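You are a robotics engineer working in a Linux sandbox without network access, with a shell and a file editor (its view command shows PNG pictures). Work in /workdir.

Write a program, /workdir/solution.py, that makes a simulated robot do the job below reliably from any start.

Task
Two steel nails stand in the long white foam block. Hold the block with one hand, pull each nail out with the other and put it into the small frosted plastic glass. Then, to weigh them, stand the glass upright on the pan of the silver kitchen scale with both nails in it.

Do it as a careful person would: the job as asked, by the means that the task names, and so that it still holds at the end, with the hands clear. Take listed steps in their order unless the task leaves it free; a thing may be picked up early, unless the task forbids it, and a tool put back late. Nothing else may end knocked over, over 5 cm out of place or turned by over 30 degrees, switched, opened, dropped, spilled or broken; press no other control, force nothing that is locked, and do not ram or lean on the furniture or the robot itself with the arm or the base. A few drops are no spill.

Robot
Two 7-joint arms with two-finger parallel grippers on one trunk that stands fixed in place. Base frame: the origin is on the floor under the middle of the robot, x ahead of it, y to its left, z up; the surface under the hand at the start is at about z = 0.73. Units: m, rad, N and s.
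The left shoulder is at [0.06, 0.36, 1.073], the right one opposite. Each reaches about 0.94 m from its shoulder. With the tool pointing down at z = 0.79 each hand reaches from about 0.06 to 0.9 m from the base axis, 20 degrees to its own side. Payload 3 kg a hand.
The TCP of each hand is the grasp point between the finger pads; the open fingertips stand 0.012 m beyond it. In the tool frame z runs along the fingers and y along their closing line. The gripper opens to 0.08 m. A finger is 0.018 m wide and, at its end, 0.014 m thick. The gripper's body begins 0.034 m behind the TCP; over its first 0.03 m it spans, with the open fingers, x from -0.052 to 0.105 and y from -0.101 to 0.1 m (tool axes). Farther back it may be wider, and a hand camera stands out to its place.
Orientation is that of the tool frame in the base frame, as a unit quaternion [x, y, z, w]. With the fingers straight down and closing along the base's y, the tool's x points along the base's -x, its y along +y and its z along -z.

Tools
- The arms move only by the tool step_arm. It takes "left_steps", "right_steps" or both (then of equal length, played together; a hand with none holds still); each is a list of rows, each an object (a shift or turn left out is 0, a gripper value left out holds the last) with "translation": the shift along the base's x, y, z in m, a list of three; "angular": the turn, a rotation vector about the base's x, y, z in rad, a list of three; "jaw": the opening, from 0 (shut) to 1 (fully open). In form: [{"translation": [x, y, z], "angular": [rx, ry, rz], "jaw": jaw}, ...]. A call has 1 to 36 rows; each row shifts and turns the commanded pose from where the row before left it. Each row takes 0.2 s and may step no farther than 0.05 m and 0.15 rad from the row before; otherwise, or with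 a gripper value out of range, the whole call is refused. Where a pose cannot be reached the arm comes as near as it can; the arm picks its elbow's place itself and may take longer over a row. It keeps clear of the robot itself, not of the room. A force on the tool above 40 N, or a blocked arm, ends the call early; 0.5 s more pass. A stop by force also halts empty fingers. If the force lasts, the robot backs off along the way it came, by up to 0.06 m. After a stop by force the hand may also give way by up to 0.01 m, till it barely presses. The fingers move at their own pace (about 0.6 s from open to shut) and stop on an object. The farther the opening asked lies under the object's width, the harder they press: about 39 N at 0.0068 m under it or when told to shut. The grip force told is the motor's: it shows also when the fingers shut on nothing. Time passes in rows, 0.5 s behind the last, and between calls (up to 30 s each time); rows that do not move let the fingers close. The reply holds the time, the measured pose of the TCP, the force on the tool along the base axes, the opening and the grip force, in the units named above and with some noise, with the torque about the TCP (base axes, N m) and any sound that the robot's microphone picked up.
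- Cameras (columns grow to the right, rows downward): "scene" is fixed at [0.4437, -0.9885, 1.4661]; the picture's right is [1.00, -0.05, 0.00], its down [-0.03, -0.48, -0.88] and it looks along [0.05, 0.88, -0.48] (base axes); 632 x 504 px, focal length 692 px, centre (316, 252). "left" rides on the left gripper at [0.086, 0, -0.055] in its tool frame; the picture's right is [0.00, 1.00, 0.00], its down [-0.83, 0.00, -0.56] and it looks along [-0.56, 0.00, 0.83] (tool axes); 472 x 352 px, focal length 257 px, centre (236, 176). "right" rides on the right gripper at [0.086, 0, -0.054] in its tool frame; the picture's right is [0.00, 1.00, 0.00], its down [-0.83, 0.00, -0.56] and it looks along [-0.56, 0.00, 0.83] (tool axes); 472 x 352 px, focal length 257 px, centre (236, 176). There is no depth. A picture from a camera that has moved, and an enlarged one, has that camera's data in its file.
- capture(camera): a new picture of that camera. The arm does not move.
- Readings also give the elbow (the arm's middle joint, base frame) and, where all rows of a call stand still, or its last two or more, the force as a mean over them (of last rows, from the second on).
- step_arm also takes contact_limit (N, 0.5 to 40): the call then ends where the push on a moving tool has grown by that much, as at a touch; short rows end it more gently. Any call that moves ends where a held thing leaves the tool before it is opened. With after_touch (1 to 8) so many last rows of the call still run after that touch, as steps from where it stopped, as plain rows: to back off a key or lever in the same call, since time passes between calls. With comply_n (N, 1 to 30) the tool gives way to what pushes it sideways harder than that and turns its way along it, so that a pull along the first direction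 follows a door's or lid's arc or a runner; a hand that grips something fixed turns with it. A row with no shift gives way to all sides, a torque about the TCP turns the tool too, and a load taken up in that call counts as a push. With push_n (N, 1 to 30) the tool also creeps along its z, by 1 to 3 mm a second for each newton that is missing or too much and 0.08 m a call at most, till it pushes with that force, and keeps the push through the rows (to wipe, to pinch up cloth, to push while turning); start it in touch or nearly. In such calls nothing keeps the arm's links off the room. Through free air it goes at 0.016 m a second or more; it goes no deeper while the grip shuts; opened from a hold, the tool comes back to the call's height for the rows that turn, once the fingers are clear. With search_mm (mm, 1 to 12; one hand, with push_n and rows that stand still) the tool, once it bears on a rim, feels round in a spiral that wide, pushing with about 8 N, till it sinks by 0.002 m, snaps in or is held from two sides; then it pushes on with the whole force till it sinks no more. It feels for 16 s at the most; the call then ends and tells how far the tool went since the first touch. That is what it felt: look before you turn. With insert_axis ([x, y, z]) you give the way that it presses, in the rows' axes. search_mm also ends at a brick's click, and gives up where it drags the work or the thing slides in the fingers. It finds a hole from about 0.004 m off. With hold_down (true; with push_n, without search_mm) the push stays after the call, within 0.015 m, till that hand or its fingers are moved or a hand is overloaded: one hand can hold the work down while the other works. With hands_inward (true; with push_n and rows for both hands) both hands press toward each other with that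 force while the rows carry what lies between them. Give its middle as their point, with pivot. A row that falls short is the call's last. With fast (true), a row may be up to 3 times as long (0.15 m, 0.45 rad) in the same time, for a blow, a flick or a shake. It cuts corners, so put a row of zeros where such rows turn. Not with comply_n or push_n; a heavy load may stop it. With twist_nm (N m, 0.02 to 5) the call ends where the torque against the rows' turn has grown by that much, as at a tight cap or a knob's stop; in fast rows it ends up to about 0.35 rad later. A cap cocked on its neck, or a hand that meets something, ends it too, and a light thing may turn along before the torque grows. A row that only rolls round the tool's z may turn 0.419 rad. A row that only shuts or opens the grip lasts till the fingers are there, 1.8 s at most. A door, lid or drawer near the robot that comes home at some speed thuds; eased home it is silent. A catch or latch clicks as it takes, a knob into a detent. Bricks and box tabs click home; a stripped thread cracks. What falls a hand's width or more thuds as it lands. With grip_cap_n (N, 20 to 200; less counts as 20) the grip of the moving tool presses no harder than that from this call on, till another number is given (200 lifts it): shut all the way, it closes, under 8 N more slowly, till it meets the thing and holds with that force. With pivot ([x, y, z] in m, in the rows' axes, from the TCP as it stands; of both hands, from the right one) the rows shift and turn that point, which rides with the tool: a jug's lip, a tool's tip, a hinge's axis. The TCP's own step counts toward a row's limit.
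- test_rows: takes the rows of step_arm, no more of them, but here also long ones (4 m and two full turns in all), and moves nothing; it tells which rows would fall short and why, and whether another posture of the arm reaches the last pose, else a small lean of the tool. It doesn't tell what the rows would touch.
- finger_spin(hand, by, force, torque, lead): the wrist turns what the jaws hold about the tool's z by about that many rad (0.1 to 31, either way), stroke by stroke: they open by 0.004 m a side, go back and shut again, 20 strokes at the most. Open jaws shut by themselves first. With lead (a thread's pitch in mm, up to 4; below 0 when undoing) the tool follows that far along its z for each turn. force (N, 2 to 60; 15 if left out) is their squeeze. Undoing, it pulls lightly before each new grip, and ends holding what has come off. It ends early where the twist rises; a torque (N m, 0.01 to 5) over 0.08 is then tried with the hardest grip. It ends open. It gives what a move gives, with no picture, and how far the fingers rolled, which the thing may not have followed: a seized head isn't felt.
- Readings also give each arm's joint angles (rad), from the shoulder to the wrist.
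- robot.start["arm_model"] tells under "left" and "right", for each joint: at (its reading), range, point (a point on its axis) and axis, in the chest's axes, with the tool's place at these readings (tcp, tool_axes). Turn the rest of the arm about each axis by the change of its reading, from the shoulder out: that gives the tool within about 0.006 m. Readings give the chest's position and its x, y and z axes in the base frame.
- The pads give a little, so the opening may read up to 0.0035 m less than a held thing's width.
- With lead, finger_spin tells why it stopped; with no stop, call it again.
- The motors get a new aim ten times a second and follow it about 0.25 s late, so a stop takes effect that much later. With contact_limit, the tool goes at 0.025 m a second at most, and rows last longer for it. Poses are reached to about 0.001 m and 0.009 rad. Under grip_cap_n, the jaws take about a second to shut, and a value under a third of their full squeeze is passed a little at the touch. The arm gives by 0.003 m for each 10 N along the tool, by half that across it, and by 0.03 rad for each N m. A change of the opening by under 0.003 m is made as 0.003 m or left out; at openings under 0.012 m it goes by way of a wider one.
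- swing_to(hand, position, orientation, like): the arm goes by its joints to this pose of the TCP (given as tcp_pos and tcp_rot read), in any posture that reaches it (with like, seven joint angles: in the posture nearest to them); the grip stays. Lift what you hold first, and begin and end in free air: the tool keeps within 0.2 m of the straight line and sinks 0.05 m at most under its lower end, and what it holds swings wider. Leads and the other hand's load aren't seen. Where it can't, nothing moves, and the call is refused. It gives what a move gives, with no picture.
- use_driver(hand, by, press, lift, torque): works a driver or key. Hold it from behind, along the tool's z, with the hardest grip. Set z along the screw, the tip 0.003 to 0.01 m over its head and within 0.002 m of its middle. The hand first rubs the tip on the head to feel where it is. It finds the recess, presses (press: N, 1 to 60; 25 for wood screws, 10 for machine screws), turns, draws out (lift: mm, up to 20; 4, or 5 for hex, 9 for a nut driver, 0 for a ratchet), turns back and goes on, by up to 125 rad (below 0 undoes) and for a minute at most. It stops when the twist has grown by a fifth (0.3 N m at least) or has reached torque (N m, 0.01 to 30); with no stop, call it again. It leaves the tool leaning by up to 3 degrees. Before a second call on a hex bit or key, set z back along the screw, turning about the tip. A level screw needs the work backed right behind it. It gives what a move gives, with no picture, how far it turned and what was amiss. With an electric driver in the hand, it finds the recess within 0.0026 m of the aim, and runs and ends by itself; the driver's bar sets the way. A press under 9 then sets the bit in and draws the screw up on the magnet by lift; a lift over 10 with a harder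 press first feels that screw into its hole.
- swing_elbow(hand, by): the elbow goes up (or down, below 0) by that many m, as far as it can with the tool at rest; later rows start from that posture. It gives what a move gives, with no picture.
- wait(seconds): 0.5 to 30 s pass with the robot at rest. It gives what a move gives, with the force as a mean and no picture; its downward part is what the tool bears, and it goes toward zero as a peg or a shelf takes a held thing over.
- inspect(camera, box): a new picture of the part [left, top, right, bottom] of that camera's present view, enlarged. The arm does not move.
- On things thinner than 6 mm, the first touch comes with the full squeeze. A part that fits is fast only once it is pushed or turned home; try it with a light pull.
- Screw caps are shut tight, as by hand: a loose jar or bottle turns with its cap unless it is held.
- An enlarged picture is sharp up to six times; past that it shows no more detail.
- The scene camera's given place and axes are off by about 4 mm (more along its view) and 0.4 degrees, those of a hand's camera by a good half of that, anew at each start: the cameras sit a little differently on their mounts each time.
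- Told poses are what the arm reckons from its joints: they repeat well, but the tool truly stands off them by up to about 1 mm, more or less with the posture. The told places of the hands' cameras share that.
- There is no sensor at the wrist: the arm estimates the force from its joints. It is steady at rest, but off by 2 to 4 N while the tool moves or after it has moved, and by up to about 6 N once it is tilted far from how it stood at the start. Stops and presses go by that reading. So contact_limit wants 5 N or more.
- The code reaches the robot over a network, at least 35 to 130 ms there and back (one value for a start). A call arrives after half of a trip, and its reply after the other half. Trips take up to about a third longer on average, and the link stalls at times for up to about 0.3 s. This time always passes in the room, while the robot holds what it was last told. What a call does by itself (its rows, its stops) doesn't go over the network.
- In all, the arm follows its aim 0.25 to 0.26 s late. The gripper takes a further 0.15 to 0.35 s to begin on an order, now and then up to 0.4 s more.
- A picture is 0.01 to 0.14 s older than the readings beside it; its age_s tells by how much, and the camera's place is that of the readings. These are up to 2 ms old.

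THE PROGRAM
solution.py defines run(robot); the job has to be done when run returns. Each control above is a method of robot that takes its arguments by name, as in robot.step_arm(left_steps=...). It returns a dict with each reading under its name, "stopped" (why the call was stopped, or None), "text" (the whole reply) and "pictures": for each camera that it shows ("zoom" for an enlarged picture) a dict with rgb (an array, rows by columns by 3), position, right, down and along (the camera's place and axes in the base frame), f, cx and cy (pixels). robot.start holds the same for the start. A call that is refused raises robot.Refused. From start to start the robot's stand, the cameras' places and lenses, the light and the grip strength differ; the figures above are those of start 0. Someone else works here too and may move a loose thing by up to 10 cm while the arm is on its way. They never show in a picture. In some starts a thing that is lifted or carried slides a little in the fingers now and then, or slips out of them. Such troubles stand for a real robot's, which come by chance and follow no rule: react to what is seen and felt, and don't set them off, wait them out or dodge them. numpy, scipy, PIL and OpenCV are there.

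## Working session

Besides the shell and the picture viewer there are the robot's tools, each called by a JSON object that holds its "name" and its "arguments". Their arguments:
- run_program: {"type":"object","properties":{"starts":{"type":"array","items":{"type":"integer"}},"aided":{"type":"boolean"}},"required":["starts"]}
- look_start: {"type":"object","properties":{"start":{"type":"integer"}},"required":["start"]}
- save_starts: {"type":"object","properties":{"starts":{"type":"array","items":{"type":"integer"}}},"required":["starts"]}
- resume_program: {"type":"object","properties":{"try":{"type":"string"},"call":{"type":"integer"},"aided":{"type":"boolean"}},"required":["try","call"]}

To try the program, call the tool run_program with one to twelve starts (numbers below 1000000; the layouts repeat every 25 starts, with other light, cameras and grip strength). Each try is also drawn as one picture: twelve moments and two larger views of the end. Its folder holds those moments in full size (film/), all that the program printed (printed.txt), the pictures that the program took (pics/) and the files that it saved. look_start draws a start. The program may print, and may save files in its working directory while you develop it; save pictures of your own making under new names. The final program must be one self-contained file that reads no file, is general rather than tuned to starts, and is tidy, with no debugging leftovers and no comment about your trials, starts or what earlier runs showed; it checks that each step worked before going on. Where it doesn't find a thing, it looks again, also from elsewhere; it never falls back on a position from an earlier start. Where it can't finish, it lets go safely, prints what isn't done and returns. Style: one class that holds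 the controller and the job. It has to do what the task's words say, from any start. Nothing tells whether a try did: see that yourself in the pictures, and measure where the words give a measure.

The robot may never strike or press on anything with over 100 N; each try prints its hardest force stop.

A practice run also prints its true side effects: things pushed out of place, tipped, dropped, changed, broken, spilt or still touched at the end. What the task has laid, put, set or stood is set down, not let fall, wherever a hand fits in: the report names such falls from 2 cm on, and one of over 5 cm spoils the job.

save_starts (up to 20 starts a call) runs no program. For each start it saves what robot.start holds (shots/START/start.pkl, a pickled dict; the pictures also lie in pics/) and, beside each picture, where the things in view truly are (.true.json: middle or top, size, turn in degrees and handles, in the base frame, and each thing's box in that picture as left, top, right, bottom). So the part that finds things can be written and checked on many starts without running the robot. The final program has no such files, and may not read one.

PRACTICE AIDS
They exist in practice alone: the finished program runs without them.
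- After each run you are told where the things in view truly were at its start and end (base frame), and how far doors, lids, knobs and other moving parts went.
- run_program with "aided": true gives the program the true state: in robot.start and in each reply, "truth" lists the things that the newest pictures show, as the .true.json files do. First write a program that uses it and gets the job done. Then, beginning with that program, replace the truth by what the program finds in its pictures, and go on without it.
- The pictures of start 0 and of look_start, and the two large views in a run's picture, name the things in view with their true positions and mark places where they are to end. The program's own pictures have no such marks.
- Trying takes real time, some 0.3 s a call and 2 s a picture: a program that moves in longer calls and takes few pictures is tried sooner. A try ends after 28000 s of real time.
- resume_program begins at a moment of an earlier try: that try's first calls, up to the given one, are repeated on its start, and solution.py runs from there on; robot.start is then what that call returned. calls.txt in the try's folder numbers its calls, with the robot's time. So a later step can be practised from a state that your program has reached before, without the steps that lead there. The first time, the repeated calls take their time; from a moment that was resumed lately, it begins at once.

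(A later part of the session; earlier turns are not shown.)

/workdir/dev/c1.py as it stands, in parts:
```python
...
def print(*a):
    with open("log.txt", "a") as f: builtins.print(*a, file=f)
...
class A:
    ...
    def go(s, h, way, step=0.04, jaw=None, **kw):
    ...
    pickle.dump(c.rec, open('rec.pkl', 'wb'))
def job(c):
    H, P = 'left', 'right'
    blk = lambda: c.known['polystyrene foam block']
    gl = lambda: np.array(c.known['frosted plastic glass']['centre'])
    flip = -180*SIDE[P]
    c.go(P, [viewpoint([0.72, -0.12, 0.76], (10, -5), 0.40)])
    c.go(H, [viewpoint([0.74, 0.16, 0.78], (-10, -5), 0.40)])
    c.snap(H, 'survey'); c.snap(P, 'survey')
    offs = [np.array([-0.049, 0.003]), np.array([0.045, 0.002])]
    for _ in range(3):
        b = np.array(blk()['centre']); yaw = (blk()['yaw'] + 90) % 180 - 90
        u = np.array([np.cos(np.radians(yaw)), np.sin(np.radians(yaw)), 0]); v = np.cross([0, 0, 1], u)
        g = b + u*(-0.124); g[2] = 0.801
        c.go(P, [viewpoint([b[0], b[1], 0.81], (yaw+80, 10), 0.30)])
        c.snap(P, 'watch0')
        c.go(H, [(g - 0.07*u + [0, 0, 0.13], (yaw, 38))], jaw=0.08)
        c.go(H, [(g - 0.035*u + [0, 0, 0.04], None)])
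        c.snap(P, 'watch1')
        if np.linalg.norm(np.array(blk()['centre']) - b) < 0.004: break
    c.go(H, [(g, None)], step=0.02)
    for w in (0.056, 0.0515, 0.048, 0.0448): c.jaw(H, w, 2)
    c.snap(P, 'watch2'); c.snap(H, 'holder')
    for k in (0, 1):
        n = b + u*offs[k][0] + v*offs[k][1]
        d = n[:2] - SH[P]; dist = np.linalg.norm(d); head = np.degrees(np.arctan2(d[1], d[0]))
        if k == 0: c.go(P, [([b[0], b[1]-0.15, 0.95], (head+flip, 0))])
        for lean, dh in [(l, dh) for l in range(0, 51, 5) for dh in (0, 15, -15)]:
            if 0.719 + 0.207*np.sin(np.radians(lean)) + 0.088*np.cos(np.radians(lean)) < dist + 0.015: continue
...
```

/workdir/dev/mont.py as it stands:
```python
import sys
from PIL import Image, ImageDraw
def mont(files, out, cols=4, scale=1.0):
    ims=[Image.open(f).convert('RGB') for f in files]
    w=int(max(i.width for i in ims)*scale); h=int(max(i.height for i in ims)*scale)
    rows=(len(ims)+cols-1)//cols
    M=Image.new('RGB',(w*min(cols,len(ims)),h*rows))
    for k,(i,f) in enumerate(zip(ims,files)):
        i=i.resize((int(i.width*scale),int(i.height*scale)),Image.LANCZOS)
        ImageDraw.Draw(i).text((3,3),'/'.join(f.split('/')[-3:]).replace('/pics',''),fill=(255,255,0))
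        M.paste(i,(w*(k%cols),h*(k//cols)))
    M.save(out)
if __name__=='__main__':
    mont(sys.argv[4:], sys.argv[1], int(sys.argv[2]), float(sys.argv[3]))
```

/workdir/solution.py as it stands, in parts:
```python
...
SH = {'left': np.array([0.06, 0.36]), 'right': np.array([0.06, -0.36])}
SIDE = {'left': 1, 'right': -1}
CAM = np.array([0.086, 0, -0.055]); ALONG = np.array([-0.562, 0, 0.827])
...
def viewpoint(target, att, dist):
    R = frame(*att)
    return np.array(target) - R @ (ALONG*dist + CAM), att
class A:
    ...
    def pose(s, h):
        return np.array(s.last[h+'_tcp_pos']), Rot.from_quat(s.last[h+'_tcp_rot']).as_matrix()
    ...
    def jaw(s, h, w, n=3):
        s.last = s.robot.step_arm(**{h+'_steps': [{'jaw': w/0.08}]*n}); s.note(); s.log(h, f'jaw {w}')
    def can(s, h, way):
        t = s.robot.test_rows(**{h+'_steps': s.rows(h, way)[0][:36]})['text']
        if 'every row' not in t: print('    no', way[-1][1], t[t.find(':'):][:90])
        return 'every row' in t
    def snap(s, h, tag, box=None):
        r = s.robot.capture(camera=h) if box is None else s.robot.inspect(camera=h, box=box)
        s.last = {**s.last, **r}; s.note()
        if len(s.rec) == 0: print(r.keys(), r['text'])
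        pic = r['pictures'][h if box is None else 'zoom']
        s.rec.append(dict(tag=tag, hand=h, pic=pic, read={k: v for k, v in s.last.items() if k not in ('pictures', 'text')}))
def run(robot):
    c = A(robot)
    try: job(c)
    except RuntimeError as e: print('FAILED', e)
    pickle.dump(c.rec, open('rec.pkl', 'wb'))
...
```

View /workdir/view/m.png

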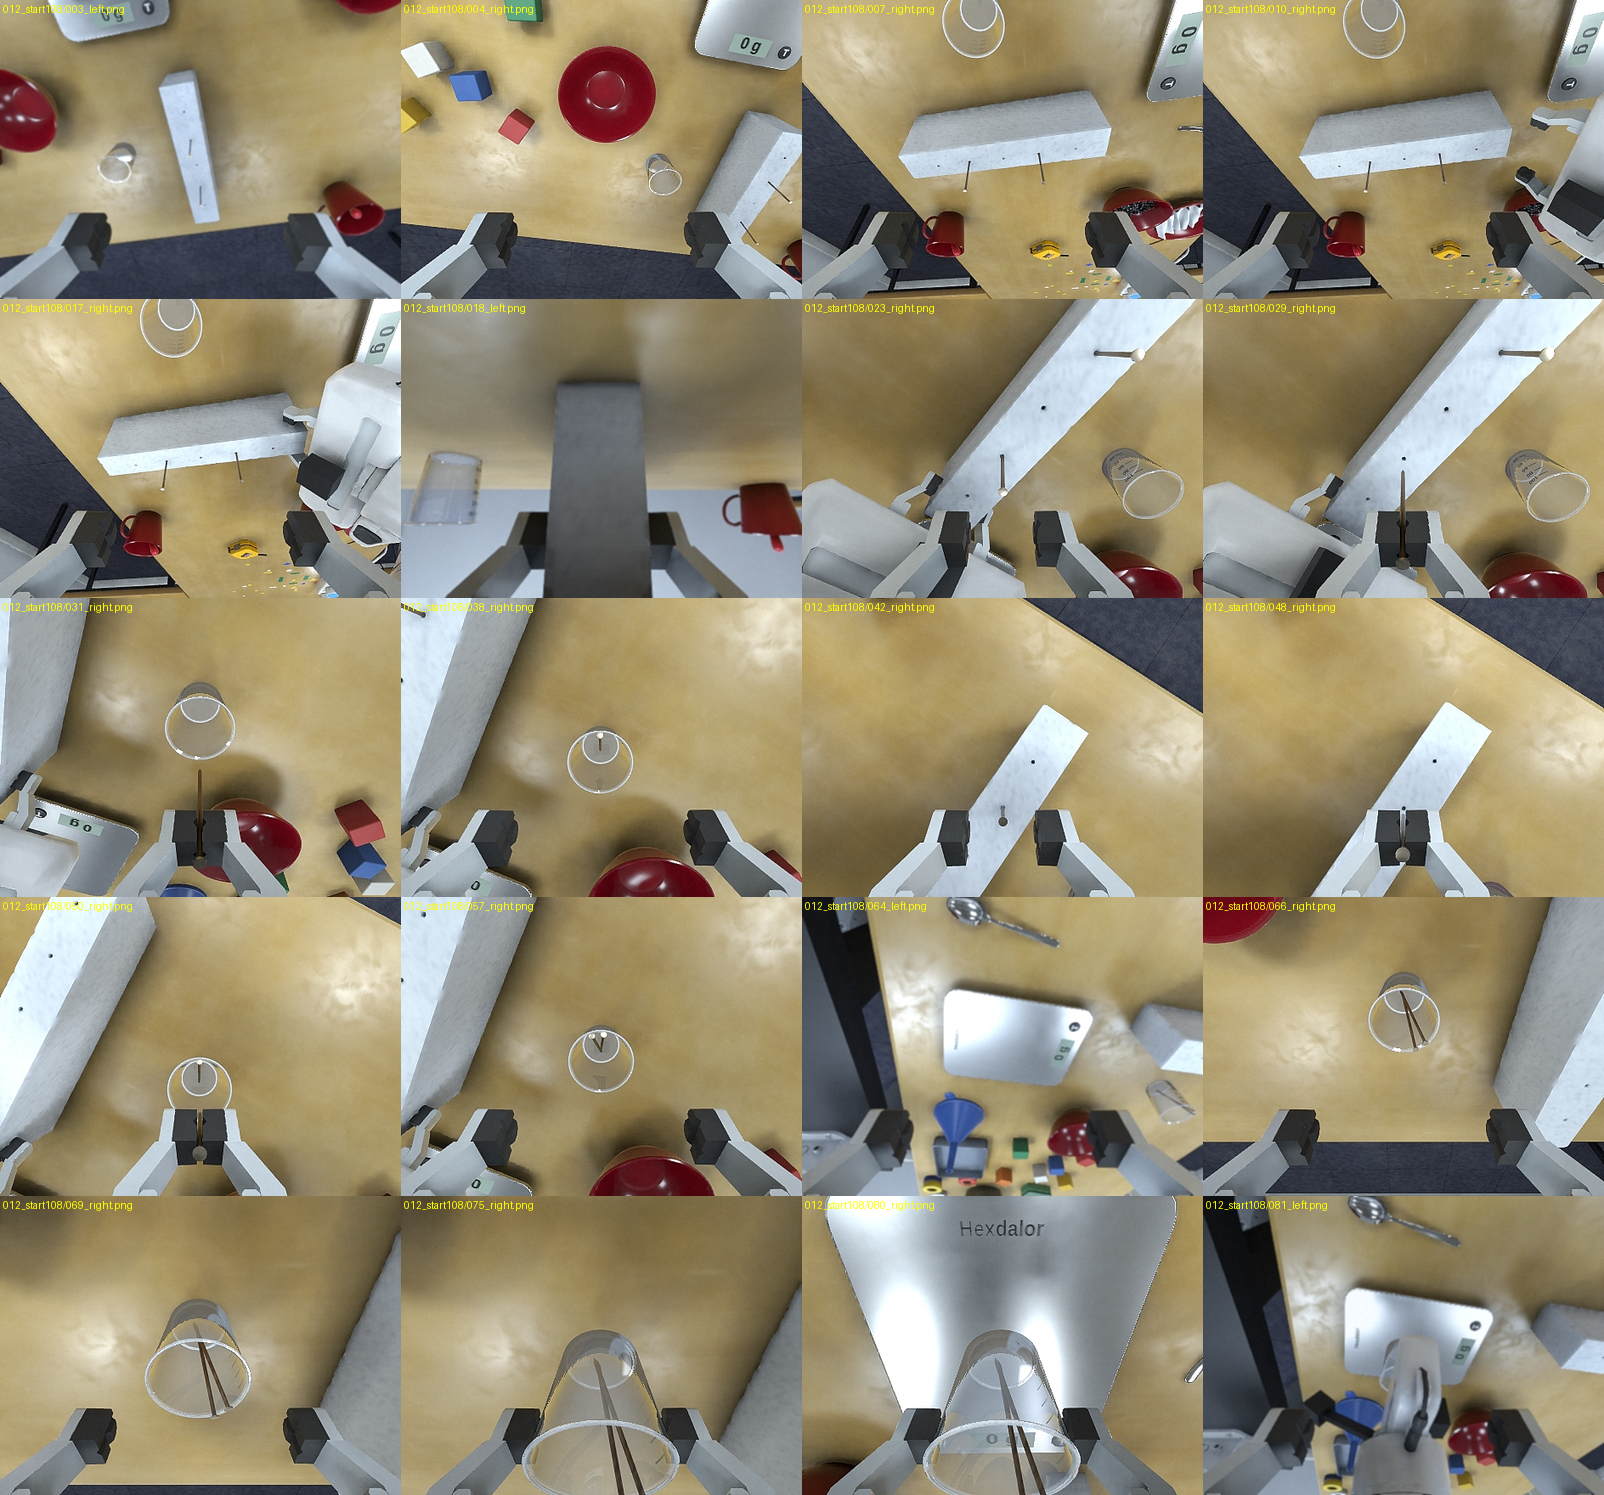

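```bash
cd /workdir && grep -E "heard|stopped" runs/012_start108/log.txt | cut -c1-330; ls runs/012_start108/film; python3 dev/mont.py view/m2.png 2 1 $(ls runs/012_start108/film/* | sed -n '3p;12p')
```

```text
dict_keys(['stopped', 'text', 'taken', 'truth', 'pictures']) taken
14.9 left jaw 0.0448 at [0.6256 0.1499 0.8005] w 0.0389/0.08 g 7.3/0.1 F [0.9, 0.7, 1.1] stopped in row 2 (left hand): the held thing left the tool; the commanded pose is now the measured one ['heard: pop, pop']
19.5 right go [219.   0.]  at [7.502e-01 6.000e-04 9.505e-01] w 0.0452/0.08 g 2.0/0.0 F [-1.1, 1.4, 0.3]  ['heard: snap, snap']
25.3 right go [219. -10.]  at [0.7009 0.1532 0.8645] w 0.0452/0.0026 g 1.8/19.6 F [-0.3, 1.5, -2.1]  ['heard: pop']
42.6 right go [215. -40.]  at [0.7952 0.1523 0.8642] w 0.0455/0.0026 g 2.3/20.2 F [-0.4, 0.5, -1.8]  ['heard: pop']
83.8 right go [-0. -0.]  at [0.4125 0.07   0.8005] w 0.08/0.0557 g 0.1/6.9 F [-1.8, 1.5, -0.1] stopped in row 6 (right hand): the force on the tool changed by as much as was asked; the commanded pose now lies on the row's line, as far along as the tool got 
00_0s.png
01_5s.png
02_19s.png
03_25s.png
04_31s.png
05_43s.png
06_48s.png
07_63s.png
08_69s.png
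09_74s.png
10_87s.png
11_87s.png
```

View /workdir/view/m2.png

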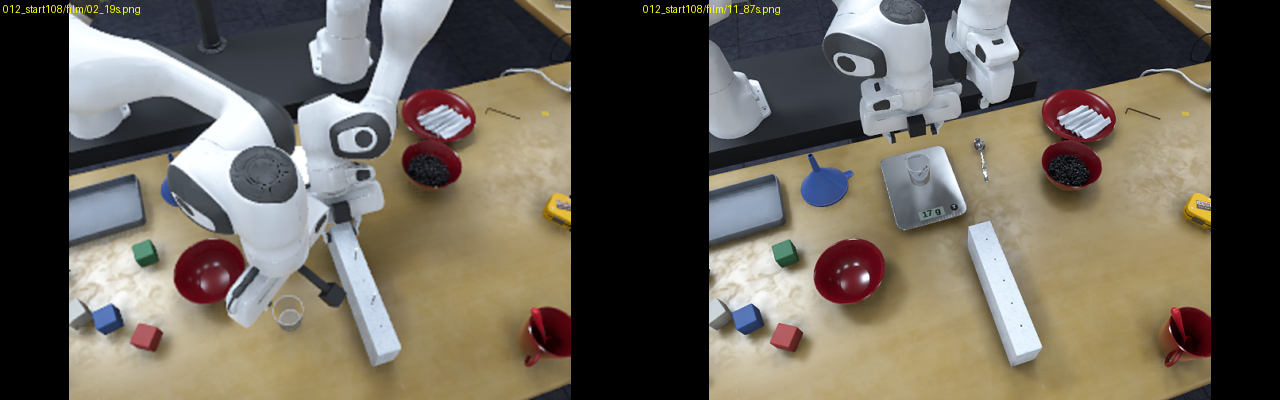

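```bash
cd /workdir && python3 - <<'E'
src=open('dev/c1.py').read()
head=src[:src.index('def job(c)')]
open('dev/hc.py','w').write(head)
open('dev/e8.py','w').write(head+'''
def job(c):
    H, P = 'left', 'right'
    c.go(P, [([0.6, -0.3, 1.0], None)])
    b = np.array(c.known['polystyrene foam block']['centre']); u = np.array([1.0, 0, 0])
    g = b + u*(-0.124); g[2] = 0.801
    c.go(H, [(g - 0.07*u + [0, 0, 0.13], (0, 38))], jaw=0.08)
    c.go(H, [(g - 0.035*u + [0, 0, 0.04], None)])
    c.go(H, [(g, None)], step=0.02)
    for seq in ([56, 50.5, 47.4], [56, 52.5, 49.4, 46.3], [56, 51.5, 48.4, 45.3], [56, 49.8, 46.7], [56, 48], [56, 47], [56, 52, 48.9, 45.8]):
      for n in (2, 5):
        out = []
        for w in seq + [None]:
            r = c.robot.step_arm(left_steps=[{'jaw': w/80}]*n) if w else c.robot.wait(seconds=2)
            heard = [l[7:] for l in r['text'].split('\\n') if 'heard' in l]
            if w != 56: out.append(f"{w}: {r['left_gripper_width']*1000:.1f}/{r['left_grip_force']}{' LEFT' if r['stopped'] else ''}{heard or ''}")
        print('SEQ', n, ' | '.join(out))
        c.robot.step_arm(left_steps=[{'jaw': 0.8}]*6)
''')
E
cp dev/e8.py solution.py
```

```text
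(no output)
```

{"name": "run_program", "arguments": {"starts": [108,11,305], "aided": true}}

```text
start 108: the program ran to its end; ended at 137 s after 76 calls; force stops 0; side effects: none; picture: runs/013_start108/film.png
truly, at the start (base frame, m): polystyrene foam block middle [0.75, 0.15, 0.776], turned -180.0 degrees; frosted plastic glass middle [0.75, 0.0, 0.763], turned 90.0 degrees; kitchen scale pan top [0.412, 0.07, 0.748], turned 90.0 degrees; plastic bowl middle [0.62, -0.13, 0.761], turned 90.0 degrees; plastic bowl middle [0.506, 0.424, 0.761], turned 90.0 degrees; wooden cube middle [0.705, -0.275, 0.75], turned 60.0 degrees; steel nail middle [0.701, 0.153, 0.835], turned -180.0 degrees; teaspoon middle [0.39, 0.24, 0.737], turned 170.0 degrees; kitchen scale tare button middle [0.516, 0.125, 0.749], slid to -0.0 (shut 0.0, open 0.002); wooden cube middle [0.52, -0.262, 0.75], turned 98.0 degrees; wooden cube middle [0.645, -0.345, 0.75], turned 102.0 degrees; kitchen scale middle [0.43, 0.07, 0.739], turned 90.0 degrees; wooden cube middle [0.615, -0.405, 0.75], turned 117.0 degrees; steel nail middle [0.795, 0.152, 0.835], turned -180.0 degrees; crumpled tissue middle [0.357, 0.545, 0.747], its own corners [[0.381, 0.6, 0.752], [0.391, 0.606, 0.759], [0.292, 0.575, 0.739], [0.296, 0.576, 0.734]], 28% lying open; deep plastic plate middle [0.338, 0.535, 0.746], turned 90.0 degrees
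truly, at the end (base frame, m): polystyrene foam block middle [0.754, 0.149, 0.776], turned -180.0 degrees; frosted plastic glass middle [0.75, 0.0, 0.763], turned 90.0 degrees; kitchen scale pan top [0.412, 0.07, 0.748], turned 90.0 degrees; steel nail middle [0.705, 0.151, 0.833], turned -180.0 degrees; kitchen scale tare button middle [0.516, 0.125, 0.749], slid to -0.0 (shut 0.0, open 0.002); steel nail middle [0.799, 0.15, 0.833], turned -180.0 degrees; kitchen scale middle [0.43, 0.07, 0.739], turned 90.0 degrees; wooden cube middle [0.645, -0.345, 0.75], turned 102.0 degrees; wooden cube middle [0.52, -0.262, 0.75], turned 98.0 degrees; wooden cube middle [0.615, -0.405, 0.75], turned 117.0 degrees; wooden cube middle [0.705, -0.275, 0.75], turned 60.0 degrees; plastic bowl middle [0.62, -0.13, 0.761], turned 90.0 degrees; teaspoon middle [0.39, 0.24, 0.737], turned 170.0 degrees; plastic bowl middle [0.506, 0.424, 0.761], turned 90.0 degrees; wooden cube middle [0.51, -0.452, 0.75], turned 68.0 degrees; wooden cube middle [0.715, -0.46, 0.75], turned 131.0 degrees
truly, parts that move: kitchen scale tare button slides from 0 (shut) to 2 (open) mm: -0 at the start, -0 to -0 on the way, -0 at the end

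start 11: the program ran to its end; ended at 136 s after 76 calls; force stops 0; side effects: none; picture: runs/013_start11/film.png
truly, at the start (base frame, m): polystyrene foam block middle [0.75, 0.15, 0.776], turned -180.0 degrees; frosted plastic glass middle [0.75, 0.0, 0.763], turned 90.0 degrees; kitchen scale pan top [0.412, 0.07, 0.748], turned 90.0 degrees; plastic bowl middle [0.62, -0.13, 0.761], turned 90.0 degrees; plastic bowl middle [0.506, 0.424, 0.761], turned 90.0 degrees; kitchen scale tare button middle [0.516, 0.125, 0.749], slid to -0.0 (shut 0.0, open 0.002); teaspoon middle [0.39, 0.24, 0.737], turned 170.0 degrees; wooden cube middle [0.705, -0.275, 0.75], turned 60.0 degrees; wooden cube middle [0.52, -0.262, 0.75], turned 98.0 degrees; steel nail middle [0.795, 0.152, 0.835], turned -180.0 degrees; kitchen scale middle [0.43, 0.07, 0.739], turned 90.0 degrees; wooden cube middle [0.645, -0.345, 0.75], turned 102.0 degrees; funnel middle [0.35, -0.15, 0.792], turned 110.0 degrees; wooden cube middle [0.615, -0.405, 0.75], turned 117.0 degrees; crumpled tissue middle [0.357, 0.545, 0.747], its own corners [[0.382, 0.6, 0.752], [0.391, 0.606, 0.759], [0.292, 0.575, 0.739], [0.296, 0.576, 0.734]], 28% lying open; deep plastic plate middle [0.338, 0.535, 0.746], turned 90.0 degrees
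truly, at the end (base frame, m): polystyrene foam block middle [0.755, 0.148, 0.776], turned 180.0 degrees; frosted plastic glass middle [0.75, 0.0, 0.763], turned 90.0 degrees; kitchen scale pan top [0.412, 0.07, 0.748], turned 90.0 degrees; kitchen scale tare button middle [0.516, 0.125, 0.749], slid to -0.0 (shut 0.0, open 0.002); steel nail middle [0.8, 0.149, 0.833], turned 180.0 degrees; kitchen scale middle [0.43, 0.07, 0.739], turned 90.0 degrees; wooden cube middle [0.645, -0.345, 0.75], turned 102.0 degrees; wooden cube middle [0.52, -0.262, 0.75], turned 98.0 degrees; wooden cube middle [0.615, -0.405, 0.75], turned 117.0 degrees; wooden cube middle [0.705, -0.275, 0.75], turned 60.0 degrees; plastic bowl middle [0.62, -0.13, 0.761], turned 90.0 degrees; teaspoon middle [0.39, 0.24, 0.737], turned 170.0 degrees; plastic bowl middle [0.506, 0.424, 0.761], turned 90.0 degrees; wooden cube middle [0.51, -0.452, 0.75], turned 68.0 degrees; wooden cube middle [0.715, -0.46, 0.75], turned 131.0 degrees; sorting tray middle [0.37, -0.36, 0.745], turned 93.0 degrees
truly, parts that move: kitchen scale tare button slides from 0 (shut) to 2 (open) mm: -0 at the start, -0 to -0 on the way, -0 at the end

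start 305: the program ran to its end; ended at 144 s after 76 calls; force stops 0; side effects: none; picture: runs/013_start305/film.png
truly, at the start (base frame, m): polystyrene foam block middle [0.75, 0.15, 0.776], turned -180.0 degrees; frosted plastic glass middle [0.75, 0.0, 0.763], turned 90.0 degrees; kitchen scale pan top [0.412, 0.07, 0.748], turned 90.0 degrees; plastic bowl middle [0.506, 0.424, 0.761], turned 90.0 degrees; wooden cube middle [0.52, -0.262, 0.75], turned 98.0 degrees; plastic bowl middle [0.62, -0.13, 0.761], turned 90.0 degrees; teaspoon middle [0.39, 0.24, 0.737], turned 170.0 degrees; kitchen scale tare button middle [0.516, 0.125, 0.749], slid to -0.0 (shut 0.0, open 0.002); steel nail middle [0.701, 0.153, 0.835], turned -180.0 degrees; funnel middle [0.35, -0.15, 0.792], turned 110.0 degrees; wooden cube middle [0.645, -0.345, 0.75], turned 102.0 degrees; wooden cube middle [0.705, -0.275, 0.75], turned 60.0 degrees; wooden cube middle [0.615, -0.405, 0.75], turned 117.0 degrees; kitchen scale middle [0.43, 0.07, 0.739], turned 90.0 degrees; sorting tray middle [0.37, -0.36, 0.745], turned 93.0 degrees; wooden cube middle [0.51, -0.452, 0.75], turned 68.0 degrees
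truly, at the end (base frame, m): polystyrene foam block middle [0.754, 0.149, 0.776], turned 180.0 degrees; frosted plastic glass middle [0.75, 0.0, 0.763], turned 90.0 degrees; kitchen scale pan top [0.412, 0.07, 0.748], turned 90.0 degrees; steel nail middle [0.705, 0.152, 0.833], turned 180.0 degrees; kitchen scale tare button middle [0.516, 0.125, 0.749], slid to -0.0 (shut 0.0, open 0.002); steel nail middle [0.799, 0.151, 0.833], turned 180.0 degrees; kitchen scale middle [0.43, 0.07, 0.739], turned 90.0 degrees; wooden cube middle [0.645, -0.345, 0.75], turned 102.0 degrees; wooden cube middle [0.52, -0.262, 0.75], turned 98.0 degrees; wooden cube middle [0.615, -0.405, 0.75], turned 117.0 degrees; wooden cube middle [0.705, -0.275, 0.75], turned 60.0 degrees; teaspoon middle [0.39, 0.24, 0.737], turned 170.0 degrees; plastic bowl middle [0.62, -0.13, 0.761], turned 90.0 degrees; plastic bowl middle [0.506, 0.424, 0.761], turned 90.0 degrees; wooden cube middle [0.51, -0.452, 0.75], turned 68.0 degrees; wooden cube middle [0.715, -0.46, 0.75], turned 131.0 degrees
truly, parts that move: kitchen scale tare button slides from 0 (shut) to 2 (open) mm: -0 at the start, -0 to -0 on the way, -0 at the end
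```

```bash
cd /workdir && for d in runs/013_*; do echo $d; grep -E "SEQ|MOVED" $d/log.txt; done
```

```text
runs/013_start108
SEQ 2 50.5: 49.9/0.1 | 47.4: 47.6/1.1 | None: 47.3/0.1
SEQ 5 50.5: 50.5/0.1 | 47.4: 47.6/0.3 | None: 47.6/0.4
SEQ 2 52.5: 52.8/0.1 | 49.4: 49.6/0.2 | 46.3: 45.8/1.4 LEFT | None: 45.8/1.2
SEQ 5 52.5: 52.8/0.0 | 49.4: 49.0/0.3 | 46.3: 45.8/1.6 LEFT | None: 45.8/1.6
SEQ 2 51.5: 51.9/0.0 | 48.4: 47.3/1.6 | 45.3: 45.2/2.5 LEFT | None: 45.2/2.1
SEQ 5 51.5: 51.0/0.0 | 48.4: 48.7/1.6 | 45.3: 39.4/7.6 LEFT['pop, pop'] | None: 45.5/1.4['snap, snap']
SEQ 2 49.8: 49.6/0.0 | 46.7: 46.7/2.0 | None: 46.4/1.2
SEQ 5 49.8: 49.6/0.2 | 46.7: 46.1/1.3 LEFT | None: 46.1/1.7
SEQ 2 48: 48.4/0.9 | None: 48.1/0.6
SEQ 5 48: 48.4/1.1 | None: 48.4/0.4
SEQ 2 47: 40.9/7.7 LEFT | None: 47.3/1.4
SEQ 5 47: 40.6/6.7 LEFT | None: 47.3/0.0
SEQ 2 52: 51.9/0.0 | 48.9: 49.3/0.5 | 45.8: 39.7/7.7 LEFT | None: 46.4/0.1
SEQ 5 52: 51.6/0.1 | 48.9: 49.0/1.0 | 45.8: 44.9/1.7 LEFT | None: 44.7/2.1
runs/013_start11
SEQ 2 50.5: 50.0/0.1 | 47.4: 46.9/0.3 LEFT | None: 46.9/0.8
SEQ 5 50.5: 50.0/0.1 | 47.4: 46.5/0.8 LEFT | None: 46.5/0.7
SEQ 2 52.5: 52.4/0.0 | 49.4: 49.6/0.1 | 46.3: 39.7/6.5 LEFT['pop, pop'] | None: 46.5/0.9['snap, snap']
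SEQ 5 52.5: 52.4/0.0 | 49.4: 49.6/0.3 | 46.3: 44.5/2.1 LEFT | None: 45.8/1.6
SEQ 2 51.5: 51.7/0.0 | 48.4: 47.1/1.7 | 45.3: 44.8/1.6 LEFT | None: 44.8/1.9
SEQ 5 51.5: 51.9/0.0 | 48.4: 46.7/0.6 | 45.3: 43.3/3.8 LEFT | None: 45.6/1.6
SEQ 2 49.8: 49.6/0.1 | 46.7: 39.7/6.3 LEFT | None: 46.9/1.1
SEQ 5 49.8: 50.0/0.1 | 46.7: 42.8/12.0 LEFT | None: 47.1/1.0
SEQ 2 48: 48.5/1.3 | None: 48.1/0.6
SEQ 5 48: 46.5/0.8 | None: 46.5/0.5
SEQ 2 47: 46.9/0.7 | None: 46.9/1.1
SEQ 5 47: 46.2/0.9 LEFT | None: 46.2/0.9
SEQ 2 52: 52.2/0.0 | 48.9: 46.9/0.6 | 45.8: 39.3/6.9 LEFT | None: 46.0/1.4
SEQ 5 52: 51.9/0.1 | 48.9: 49.0/0.1 | 45.8: 44.3/2.6 LEFT | None: 44.1/2.3
runs/013_start305
SEQ 2 50.5: 50.0/0.0 | 47.4: 47.3/1.6 LEFT | None: 47.3/1.0
SEQ 5 50.5: 50.2/0.1 | 47.4: 47.4/0.5 | None: 47.4/0.4
SEQ 2 52.5: 52.4/0.1 | 49.4: 49.5/0.8 | 46.3: 56.1/0.1 LEFT | None: 46.6/0.7
SEQ 5 52.5: 52.5/0.1 | 49.4: 49.6/0.0 | 46.3: 44.9/1.0 LEFT | None: 44.9/1.6
SEQ 2 51.5: 51.9/0.0 | 48.4: 48.1/0.2 | 45.3: 43.5/1.8 | None: 43.5/1.8
SEQ 5 51.5: 51.7/0.1 | 48.4: 48.3/0.2 | 45.3: 45.4/1.1 | None: 45.4/1.4
SEQ 2 49.8: 49.5/0.6 | 46.7: 47.9/0.8 | None: 46.7/1.0
SEQ 5 49.8: 49.8/0.1 | 46.7: 45.6/1.3 | None: 45.6/1.3
SEQ 2 48: 47.8/0.5 | None: 47.8/1.0
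SEQ 5 48: 47.8/0.0 | None: 47.8/0.9
SEQ 2 47: 46.9/0.4 | None: 46.9/0.7
SEQ 5 47: 45.7/1.3 | None: 45.6/1.1
SEQ 2 52: 51.7/0.1 | 48.9: 48.6/0.0 | 45.8: 44.2/2.3 | None: 44.2/1.5
SEQ 5 52: 52.2/0.1 | 48.9: 48.8/1.3 | 45.8: 44.2/1.4 | None: 44.2/1.7
```

```bash
cd /workdir && python3 - <<'E'
head=open('dev/hc.py').read()
open('dev/e8.py','w').write(head+'''
def job(c):
    H, P = 'left', 'right'
    c.go(P, [([0.6, -0.3, 1.0], None)])
    b = np.array(c.known['polystyrene foam block']['centre']); u = np.array([1.0, 0, 0])
    g = b + u*(-0.12); g[2] = 0.803
    c.go(H, [(g - 0.07*u + [0, 0, 0.13], (0, 38))], jaw=0.08)
    c.go(H, [(g - 0.035*u + [0, 0, 0.04], None)])
    c.go(H, [(g, None)], step=0.02)
    for cap, seq in ((20, [56, 48]), (20, [56, 50.5, 47.4]), (20, [56, 45]), (20, [56, 50.5, 47.4, 44.3]), (200, [56, 50.5, 47.4, 44.3]), (200, [56, 48, 44.9])):
      for rep in range(3):
        out = []
        for w in seq + [None, 64]:
            r = c.robot.step_arm(left_steps=[{'jaw': w/80}]*4, grip_cap_n=cap) if w else c.robot.wait(seconds=1)
            heard = [l[7:] for l in r['text'].split('\\n') if 'heard' in l]
            if w not in (56, 64) or heard: out.append(f"{w}: {r['left_gripper_width']*1000:.1f}/{r['left_grip_force']}{' LEFT' if r['stopped'] else ''}{heard or ''}")
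        print('SEQ', cap, ' | '.join(out), [t['centre'][2] for t in r.get('truth', []) if 'nail' in t['name']])
''')
E
cp dev/e8.py solution.py
```

```text
(no output)
```

{"name": "run_program", "arguments": {"starts": [108,11], "aided": true}}

```text
start 108: the program ran to its end; ended at 152 s after 94 calls; force stops 0; side effects: none; picture: runs/014_start108/film.png
truly, at the start (base frame, m): polystyrene foam block middle [0.75, 0.15, 0.776], turned -180.0 degrees; frosted plastic glass middle [0.75, 0.0, 0.763], turned 90.0 degrees; kitchen scale pan top [0.412, 0.07, 0.748], turned 90.0 degrees; plastic bowl middle [0.62, -0.13, 0.761], turned 90.0 degrees; plastic bowl middle [0.506, 0.424, 0.761], turned 90.0 degrees; wooden cube middle [0.705, -0.275, 0.75], turned 60.0 degrees; steel nail middle [0.701, 0.153, 0.835], turned -180.0 degrees; teaspoon middle [0.39, 0.24, 0.737], turned 170.0 degrees; kitchen scale tare button middle [0.516, 0.125, 0.749], slid to -0.0 (shut 0.0, open 0.002); wooden cube middle [0.52, -0.262, 0.75], turned 98.0 degrees; wooden cube middle [0.645, -0.345, 0.75], turned 102.0 degrees; kitchen scale middle [0.43, 0.07, 0.739], turned 90.0 degrees; wooden cube middle [0.615, -0.405, 0.75], turned 117.0 degrees; steel nail middle [0.795, 0.152, 0.835], turned -180.0 degrees; crumpled tissue middle [0.357, 0.545, 0.747], its own corners [[0.381, 0.6, 0.752], [0.391, 0.606, 0.759], [0.292, 0.575, 0.739], [0.296, 0.576, 0.734]], 28% lying open; deep plastic plate middle [0.338, 0.535, 0.746], turned 90.0 degrees
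truly, at the end (base frame, m): polystyrene foam block middle [0.759, 0.15, 0.776], turned 180.0 degrees; frosted plastic glass middle [0.75, 0.0, 0.763], turned 90.0 degrees; kitchen scale pan top [0.412, 0.07, 0.748], turned 90.0 degrees; steel nail middle [0.71, 0.153, 0.833], turned 180.0 degrees; kitchen scale tare button middle [0.516, 0.125, 0.749], slid to -0.0 (shut 0.0, open 0.002); steel nail middle [0.804, 0.152, 0.833], turned 180.0 degrees; kitchen scale middle [0.43, 0.07, 0.739], turned 90.0 degrees; wooden cube middle [0.645, -0.345, 0.75], turned 102.0 degrees; wooden cube middle [0.52, -0.262, 0.75], turned 98.0 degrees; wooden cube middle [0.615, -0.405, 0.75], turned 117.0 degrees; wooden cube middle [0.705, -0.275, 0.75], turned 60.0 degrees; plastic bowl middle [0.62, -0.13, 0.761], turned 90.0 degrees; teaspoon middle [0.39, 0.24, 0.737], turned 170.0 degrees; plastic bowl middle [0.506, 0.424, 0.761], turned 90.0 degrees; wooden cube middle [0.51, -0.452, 0.75], turned 68.0 degrees; wooden cube middle [0.715, -0.46, 0.75], turned 131.0 degrees
truly, parts that move: kitchen scale tare button slides from 0 (shut) to 2 (open) mm: -0 at the start, -0 to -0 on the way, -0 at the end

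start 11: the program ran to its end; ended at 148 s after 94 calls; force stops 0; side effects: none; picture: runs/014_start11/film.png
truly, at the start (base frame, m): polystyrene foam block middle [0.75, 0.15, 0.776], turned -180.0 degrees; frosted plastic glass middle [0.75, 0.0, 0.763], turned 90.0 degrees; kitchen scale pan top [0.412, 0.07, 0.748], turned 90.0 degrees; plastic bowl middle [0.62, -0.13, 0.761], turned 90.0 degrees; plastic bowl middle [0.506, 0.424, 0.761], turned 90.0 degrees; kitchen scale tare button middle [0.516, 0.125, 0.749], slid to -0.0 (shut 0.0, open 0.002); teaspoon middle [0.39, 0.24, 0.737], turned 170.0 degrees; wooden cube middle [0.705, -0.275, 0.75], turned 60.0 degrees; wooden cube middle [0.52, -0.262, 0.75], turned 98.0 degrees; steel nail middle [0.795, 0.152, 0.835], turned -180.0 degrees; kitchen scale middle [0.43, 0.07, 0.739], turned 90.0 degrees; wooden cube middle [0.645, -0.345, 0.75], turned 102.0 degrees; funnel middle [0.35, -0.15, 0.792], turned 110.0 degrees; wooden cube middle [0.615, -0.405, 0.75], turned 117.0 degrees; crumpled tissue middle [0.357, 0.545, 0.747], its own corners [[0.382, 0.6, 0.752], [0.391, 0.606, 0.759], [0.292, 0.575, 0.739], [0.296, 0.576, 0.734]], 28% lying open; deep plastic plate middle [0.338, 0.535, 0.746], turned 90.0 degrees
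truly, at the end (base frame, m): polystyrene foam block middle [0.761, 0.149, 0.776], turned 180.0 degrees; frosted plastic glass middle [0.75, 0.0, 0.763], turned 90.0 degrees; kitchen scale pan top [0.412, 0.07, 0.748], turned 90.0 degrees; kitchen scale tare button middle [0.516, 0.125, 0.749], slid to -0.0 (shut 0.0, open 0.002); steel nail middle [0.806, 0.151, 0.833], turned 180.0 degrees; kitchen scale middle [0.43, 0.07, 0.739], turned 90.0 degrees; wooden cube middle [0.645, -0.345, 0.75], turned 102.0 degrees; wooden cube middle [0.52, -0.262, 0.75], turned 98.0 degrees; wooden cube middle [0.615, -0.405, 0.75], turned 117.0 degrees; wooden cube middle [0.705, -0.275, 0.75], turned 60.0 degrees; plastic bowl middle [0.62, -0.13, 0.761], turned 90.0 degrees; teaspoon middle [0.39, 0.24, 0.737], turned 170.0 degrees; plastic bowl middle [0.506, 0.424, 0.761], turned 90.0 degrees; wooden cube middle [0.51, -0.452, 0.75], turned 68.0 degrees; wooden cube middle [0.715, -0.46, 0.75], turned 131.0 degrees; sorting tray middle [0.37, -0.36, 0.745], turned 93.0 degrees
truly, parts that move: kitchen scale tare button slides from 0 (shut) to 2 (open) mm: -0 at the start, -0 to -0 on the way, -0 at the end
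```

```bash
cd /workdir && for d in runs/014_*; do echo $d; grep -E "SEQ|MOVED" $d/log.txt; done
```

```text
runs/014_start108
SEQ 20 48: 48.4/0.6 | None: 48.1/1.2 [0.835, 0.835]
SEQ 20 48: 48.4/0.0 | None: 48.1/0.1 [0.833, 0.835]
SEQ 20 48: 48.4/0.5 | None: 47.8/0.3 [0.833, 0.833]
SEQ 20 50.5: 50.8/0.0 | 47.4: 46.7/0.8 LEFT | None: 46.7/1.0 [0.833, 0.833]
SEQ 20 50.5: 50.8/0.0 | 47.4: 47.0/1.1 LEFT | None: 47.0/0.9 [0.833, 0.833]
SEQ 20 50.5: 51.0/0.1 | 47.4: 45.2/1.9 LEFT | None: 47.0/0.3 [0.833, 0.833]
SEQ 20 45: 44.4/2.6 LEFT | None: 44.1/2.2 [0.833, 0.833]
SEQ 20 45: 39.4/8.7 LEFT | None: 39.7/8.7 [0.833, 0.833]
SEQ 20 45: 39.4/8.5 LEFT | None: 40.9/10.6 [0.833, 0.833]
SEQ 20 50.5: 50.5/0.2 | 47.4: 47.8/0.9 | 44.3: 44.1/2.4 LEFT | None: 44.1/2.6 [0.833, 0.833]
SEQ 20 50.5: 50.2/0.1 | 47.4: 47.0/1.3 LEFT | 44.3: 44.1/2.8 LEFT | None: 44.1/2.2 [0.833, 0.833]
SEQ 20 50.5: 50.2/0.1 | 47.4: 47.6/1.1 | 44.3: 38.6/7.3 LEFT | None: 45.2/1.3 [0.833, 0.833]
SEQ 200 50.5: 50.2/0.0 | 47.4: 47.6/0.9 | 44.3: 38.6/8.5 LEFT | None: 45.2/1.7 [0.833, 0.833]
SEQ 200 50.5: 50.2/0.1 | 47.4: 47.3/0.8 LEFT | 44.3: 43.8/2.9 LEFT | None: 43.8/2.2 [0.833, 0.833]
SEQ 200 50.5: 50.8/0.0 | 47.4: 48.7/0.8 | 44.3: 44.4/1.9 LEFT | None: 44.9/1.4 [0.833, 0.833]
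SEQ 200 48: 48.1/1.0 | 44.9: 39.1/8.4 LEFT | None: 45.5/1.1 [0.833, 0.833]
SEQ 200 48: 48.7/0.3 | 44.9: 43.8/2.6 LEFT | None: 43.8/2.6 [0.833, 0.833]
SEQ 200 48: 48.1/0.1 | 44.9: 45.2/1.6 LEFT | None: 45.5/1.9 [0.833, 0.833]
runs/014_start11
SEQ 20 48: 47.9/0.7 | None: 47.9/0.7 [0.835]
SEQ 20 48: 48.1/0.4 | None: 48.1/0.4 [0.835]
SEQ 20 48: 46.5/1.2 | None: 46.5/1.1 [0.835]
SEQ 20 50.5: 50.5/0.1 | 47.4: 48.1/0.8 | None: 46.9/0.2 [0.833]
SEQ 20 50.5: 50.0/0.0 | 47.4: 47.3/1.3 LEFT | None: 47.3/0.6 [0.833]
SEQ 20 50.5: 50.3/0.0 | 47.4: 47.7/1.1 | None: 47.5/0.5 [0.833]
SEQ 20 45: 42.8/3.3 LEFT | None: 41.4/13.4 [0.833]
SEQ 20 45: 42.8/3.1 LEFT | None: 41.8/14.3 [0.833]
SEQ 20 45: 43.3/2.3 LEFT | None: 43.1/2.4 [0.833]
SEQ 20 50.5: 50.2/0.1 | 47.4: 47.5/0.2 | 44.3: 42.8/3.5 LEFT | None: 42.8/2.2 [0.833]
SEQ 20 50.5: 50.7/0.0 | 47.4: 46.5/0.4 | 44.3: 45.0/1.6 LEFT | None: 44.1/1.8 [0.833]
SEQ 20 50.5: 50.2/0.0 | 47.4: 46.7/0.4 LEFT | 44.3: 38.2/9.0 LEFT | None: 44.6/1.9 [0.833]
SEQ 200 50.5: 50.7/0.0 | 47.4: 46.7/1.1 LEFT | 44.3: 38.0/8.2 LEFT | None: 44.1/2.2 [0.833]
SEQ 200 50.5: 50.0/0.1 | 47.4: 47.3/1.0 LEFT | 44.3: 43.5/2.7 LEFT | None: 43.3/2.4 [0.833]
SEQ 200 50.5: 50.3/0.0 | 47.4: 48.1/0.3 | 44.3: 38.2/8.0 LEFT | None: 44.8/1.7 [0.833]
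SEQ 200 48: 46.7/1.7 | 44.9: 44.6/2.2 LEFT | None: 44.6/1.9 [0.833]
SEQ 200 48: 47.9/0.3 | 44.9: 38.6/7.8 LEFT | None: 45.2/2.1 [0.833]
SEQ 200 48: 48.1/0.9 | 44.9: 41.6/2.5 LEFT | None: 38.6/7.6 [0.833]
```

```bash
cd /workdir && python3 - <<'E'
head=open('dev/hc.py').read()
head=head.replace("        if len(s.rec) == 0: print(r.keys(), r['text'])\n","")
head=head.replace("def run(robot):",'''    def zoom(s, h, tag, centre, radius):
        p, R = s.pose(h); cam = p + R@CAM; al = R@ALONG; rt = R[:, 1]; dn = np.cross(al, rt)
        d = np.array(centre) - cam; z = d@al
        u, v, r = 236 + 257*(d@rt)/z, 176 + 257*(d@dn)/z, 257*radius/z
        r = min(r, 170); w = r*472/352
        u = np.clip(u, w, 472-w); v = np.clip(v, r, 352-r)
        s.snap(h, tag, [int(u-w), int(v-r), int(u+w), int(v+r)])
def run(robot):''')
open('dev/hc.py','w').write(head)
open('dev/c2.py','w').write(head+'''
def job(c):
    H, P = 'left', 'right'
    blk = lambda: c.known['polystyrene foam block']
    gl = lambda: np.array(c.known['frosted plastic glass']['centre'])
    flip = -180*SIDE[P]
    c.go(P, [viewpoint([0.72, -0.12, 0.76], (10, -5), 0.40)])
    c.go(H, [viewpoint([0.74, 0.16, 0.78], (-10, -5), 0.40)])
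    c.snap(H, 'survey'); c.snap(P, 'survey'); c.zoom(P, 'surveyz', gl(), 0.08)
    offs = [np.array([-0.049, 0.003]), np.array([0.045, 0.002])]
    c.go(H, [([0.5, 0.3, 1.03], None)])
    for _ in range(3):
        b = np.array(blk()['centre']); yaw = (blk()['yaw'] + 90) % 180 - 90
        u = np.array([np.cos(np.radians(yaw)), np.sin(np.radians(yaw)), 0]); v = np.cross([0, 0, 1], u)
        g = b + u*(-0.124); g[2] = 0.801
        c.go(P, [viewpoint([b[0], b[1], 0.81], (yaw+80, 10), 0.30)])
        c.go(H, [(g - 0.07*u + [0, 0, 0.13], (yaw, 38))], jaw=0.08)
        c.go(H, [(g - 0.035*u + [0, 0, 0.04], None)])
        c.snap(P, 'watch1')
        if np.linalg.norm(np.array(blk()['centre']) - b) < 0.004: break
    c.go(H, [(g, None)], step=0.02)
    for w in (0.056, 0.0507, 0.0476, 0.0445): c.jaw(H, w, 4)
    c.snap(P, 'watch2'); c.zoom(P, 'watchz', b + [0, 0, 0.06], 0.105)
    for k in (0, 1):
        n = b + u*offs[k][0] + v*offs[k][1]
        d = n[:2] - SH[P]; dist = np.linalg.norm(d); head = np.degrees(np.arctan2(d[1], d[0]))
        if k == 0: c.go(P, [([b[0], b[1]-0.15, 0.95], (head+flip, 0))])
        for lean, dh in [(l, dh) for l in range(0, 51, 5) for dh in (0, 15, -15)]:
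            if 0.719 + 0.207*np.sin(np.radians(lean)) + 0.088*np.cos(np.radians(lean)) < dist + 0.015: continue
            att = (head + dh + flip, -lean)
            way = [([n[0], n[1], 0.905], att), ([n[0], n[1], 0.859], att)]
            if c.can(P, way): break
        else: raise RuntimeError('no way')
        c.go(P, way[:1], jaw=0.036); c.snap(P, f'hover{k}'); c.zoom(P, f'hoverz{k}', [n[0], n[1], 0.85], 0.035)
        c.go(P, way[1:], step=0.02)
        c.jaw(P, 0)
        c.go(P, [([n[0], n[1], 0.865], None)], step=0.002)
        c.go(P, [([n[0], n[1], 0.90], None)], step=0.01)
        for _ in range(3):
            p = gl(); d = p[:2] - SH[P]
            a2 = (np.degrees(np.arctan2(d[1], d[0])) + flip, -lean + (7 if k else -7))
            c.go(P, [([p[0], p[1], 0.90], a2)])
            c.snap(P, f'over{k}')
            c.go(P, [([p[0], p[1], 0.835], a2)], step=0.02)
            c.snap(P, f'deep{k}')
            if np.linalg.norm(gl() - p) < 0.004: break
        c.go(P, [([p[0], p[1], 0.802], a2)], step=0.015)
        c.jaw(P, 0.0125)
        c.go(P, [([p[0], p[1], 0.90], a2)], step=0.02)
        c.go(P, [([p[0], p[1], 0.90], (a2[0], -10))], step=0.02, jaw=0.08)
        c.snap(P, f'in{k}'); c.zoom(P, f'inz{k}', gl(), 0.055)
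    c.jaw(H, 0.08)
    c.go(H, [(g - 0.05*u + [0, 0, 0.06], None), ([0.5, 0.36, 1.0], (0, 0))])
    c.go(P, [([0.68, p[1]-0.05, 0.97], (0, 0))], jaw=0.08)
    s = c.known['kitchen scale pan']['top']
    c.go(H, [viewpoint(s, (-85, 15), 0.48)]); c.snap(H, 'scale0')
    for _ in range(3):
        p = gl()
        c.go(P, [([p[0], p[1], 0.90], (0, 0))]); c.snap(P, 'glass0')
        c.go(P, [([p[0], p[1], 0.83], None)]); c.snap(P, 'glass1')
        if np.linalg.norm(gl() - p) < 0.004: break
    c.go(P, [([p[0], p[1], 0.783], None)], step=0.015)
    c.jaw(P, 0.060); c.jaw(P, 0.053)
    c.carry = True
    c.go(P, [([p[0], p[1], 0.813], None)], step=0.01); c.snap(P, 'lifted')
    s = c.known['kitchen scale pan']['top']
    c.go(P, [([(s[0]+p[0])/2, (s[1]+p[1])/2, 0.813], None)], step=0.02)
    for _ in range(2):
        s = c.known['kitchen scale pan']['top']
        c.go(P, [([s[0], s[1], 0.813], None)], step=0.02)
    c.snap(P, 'scale1'); c.snap(H, 'scale1')
    c.go(P, [([s[0], s[1], 0.798], None)], step=0.003, contact_limit=5)
    c.jaw(P, 0.08)
    c.go(P, [([s[0], s[1], 0.92], None)], step=0.02)
    c.snap(P, 'end'); c.zoom(P, 'endz', gl(), 0.055); c.snap(H, 'end')
''')
E
cp dev/c2.py solution.py
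```

```text
(no output)
```

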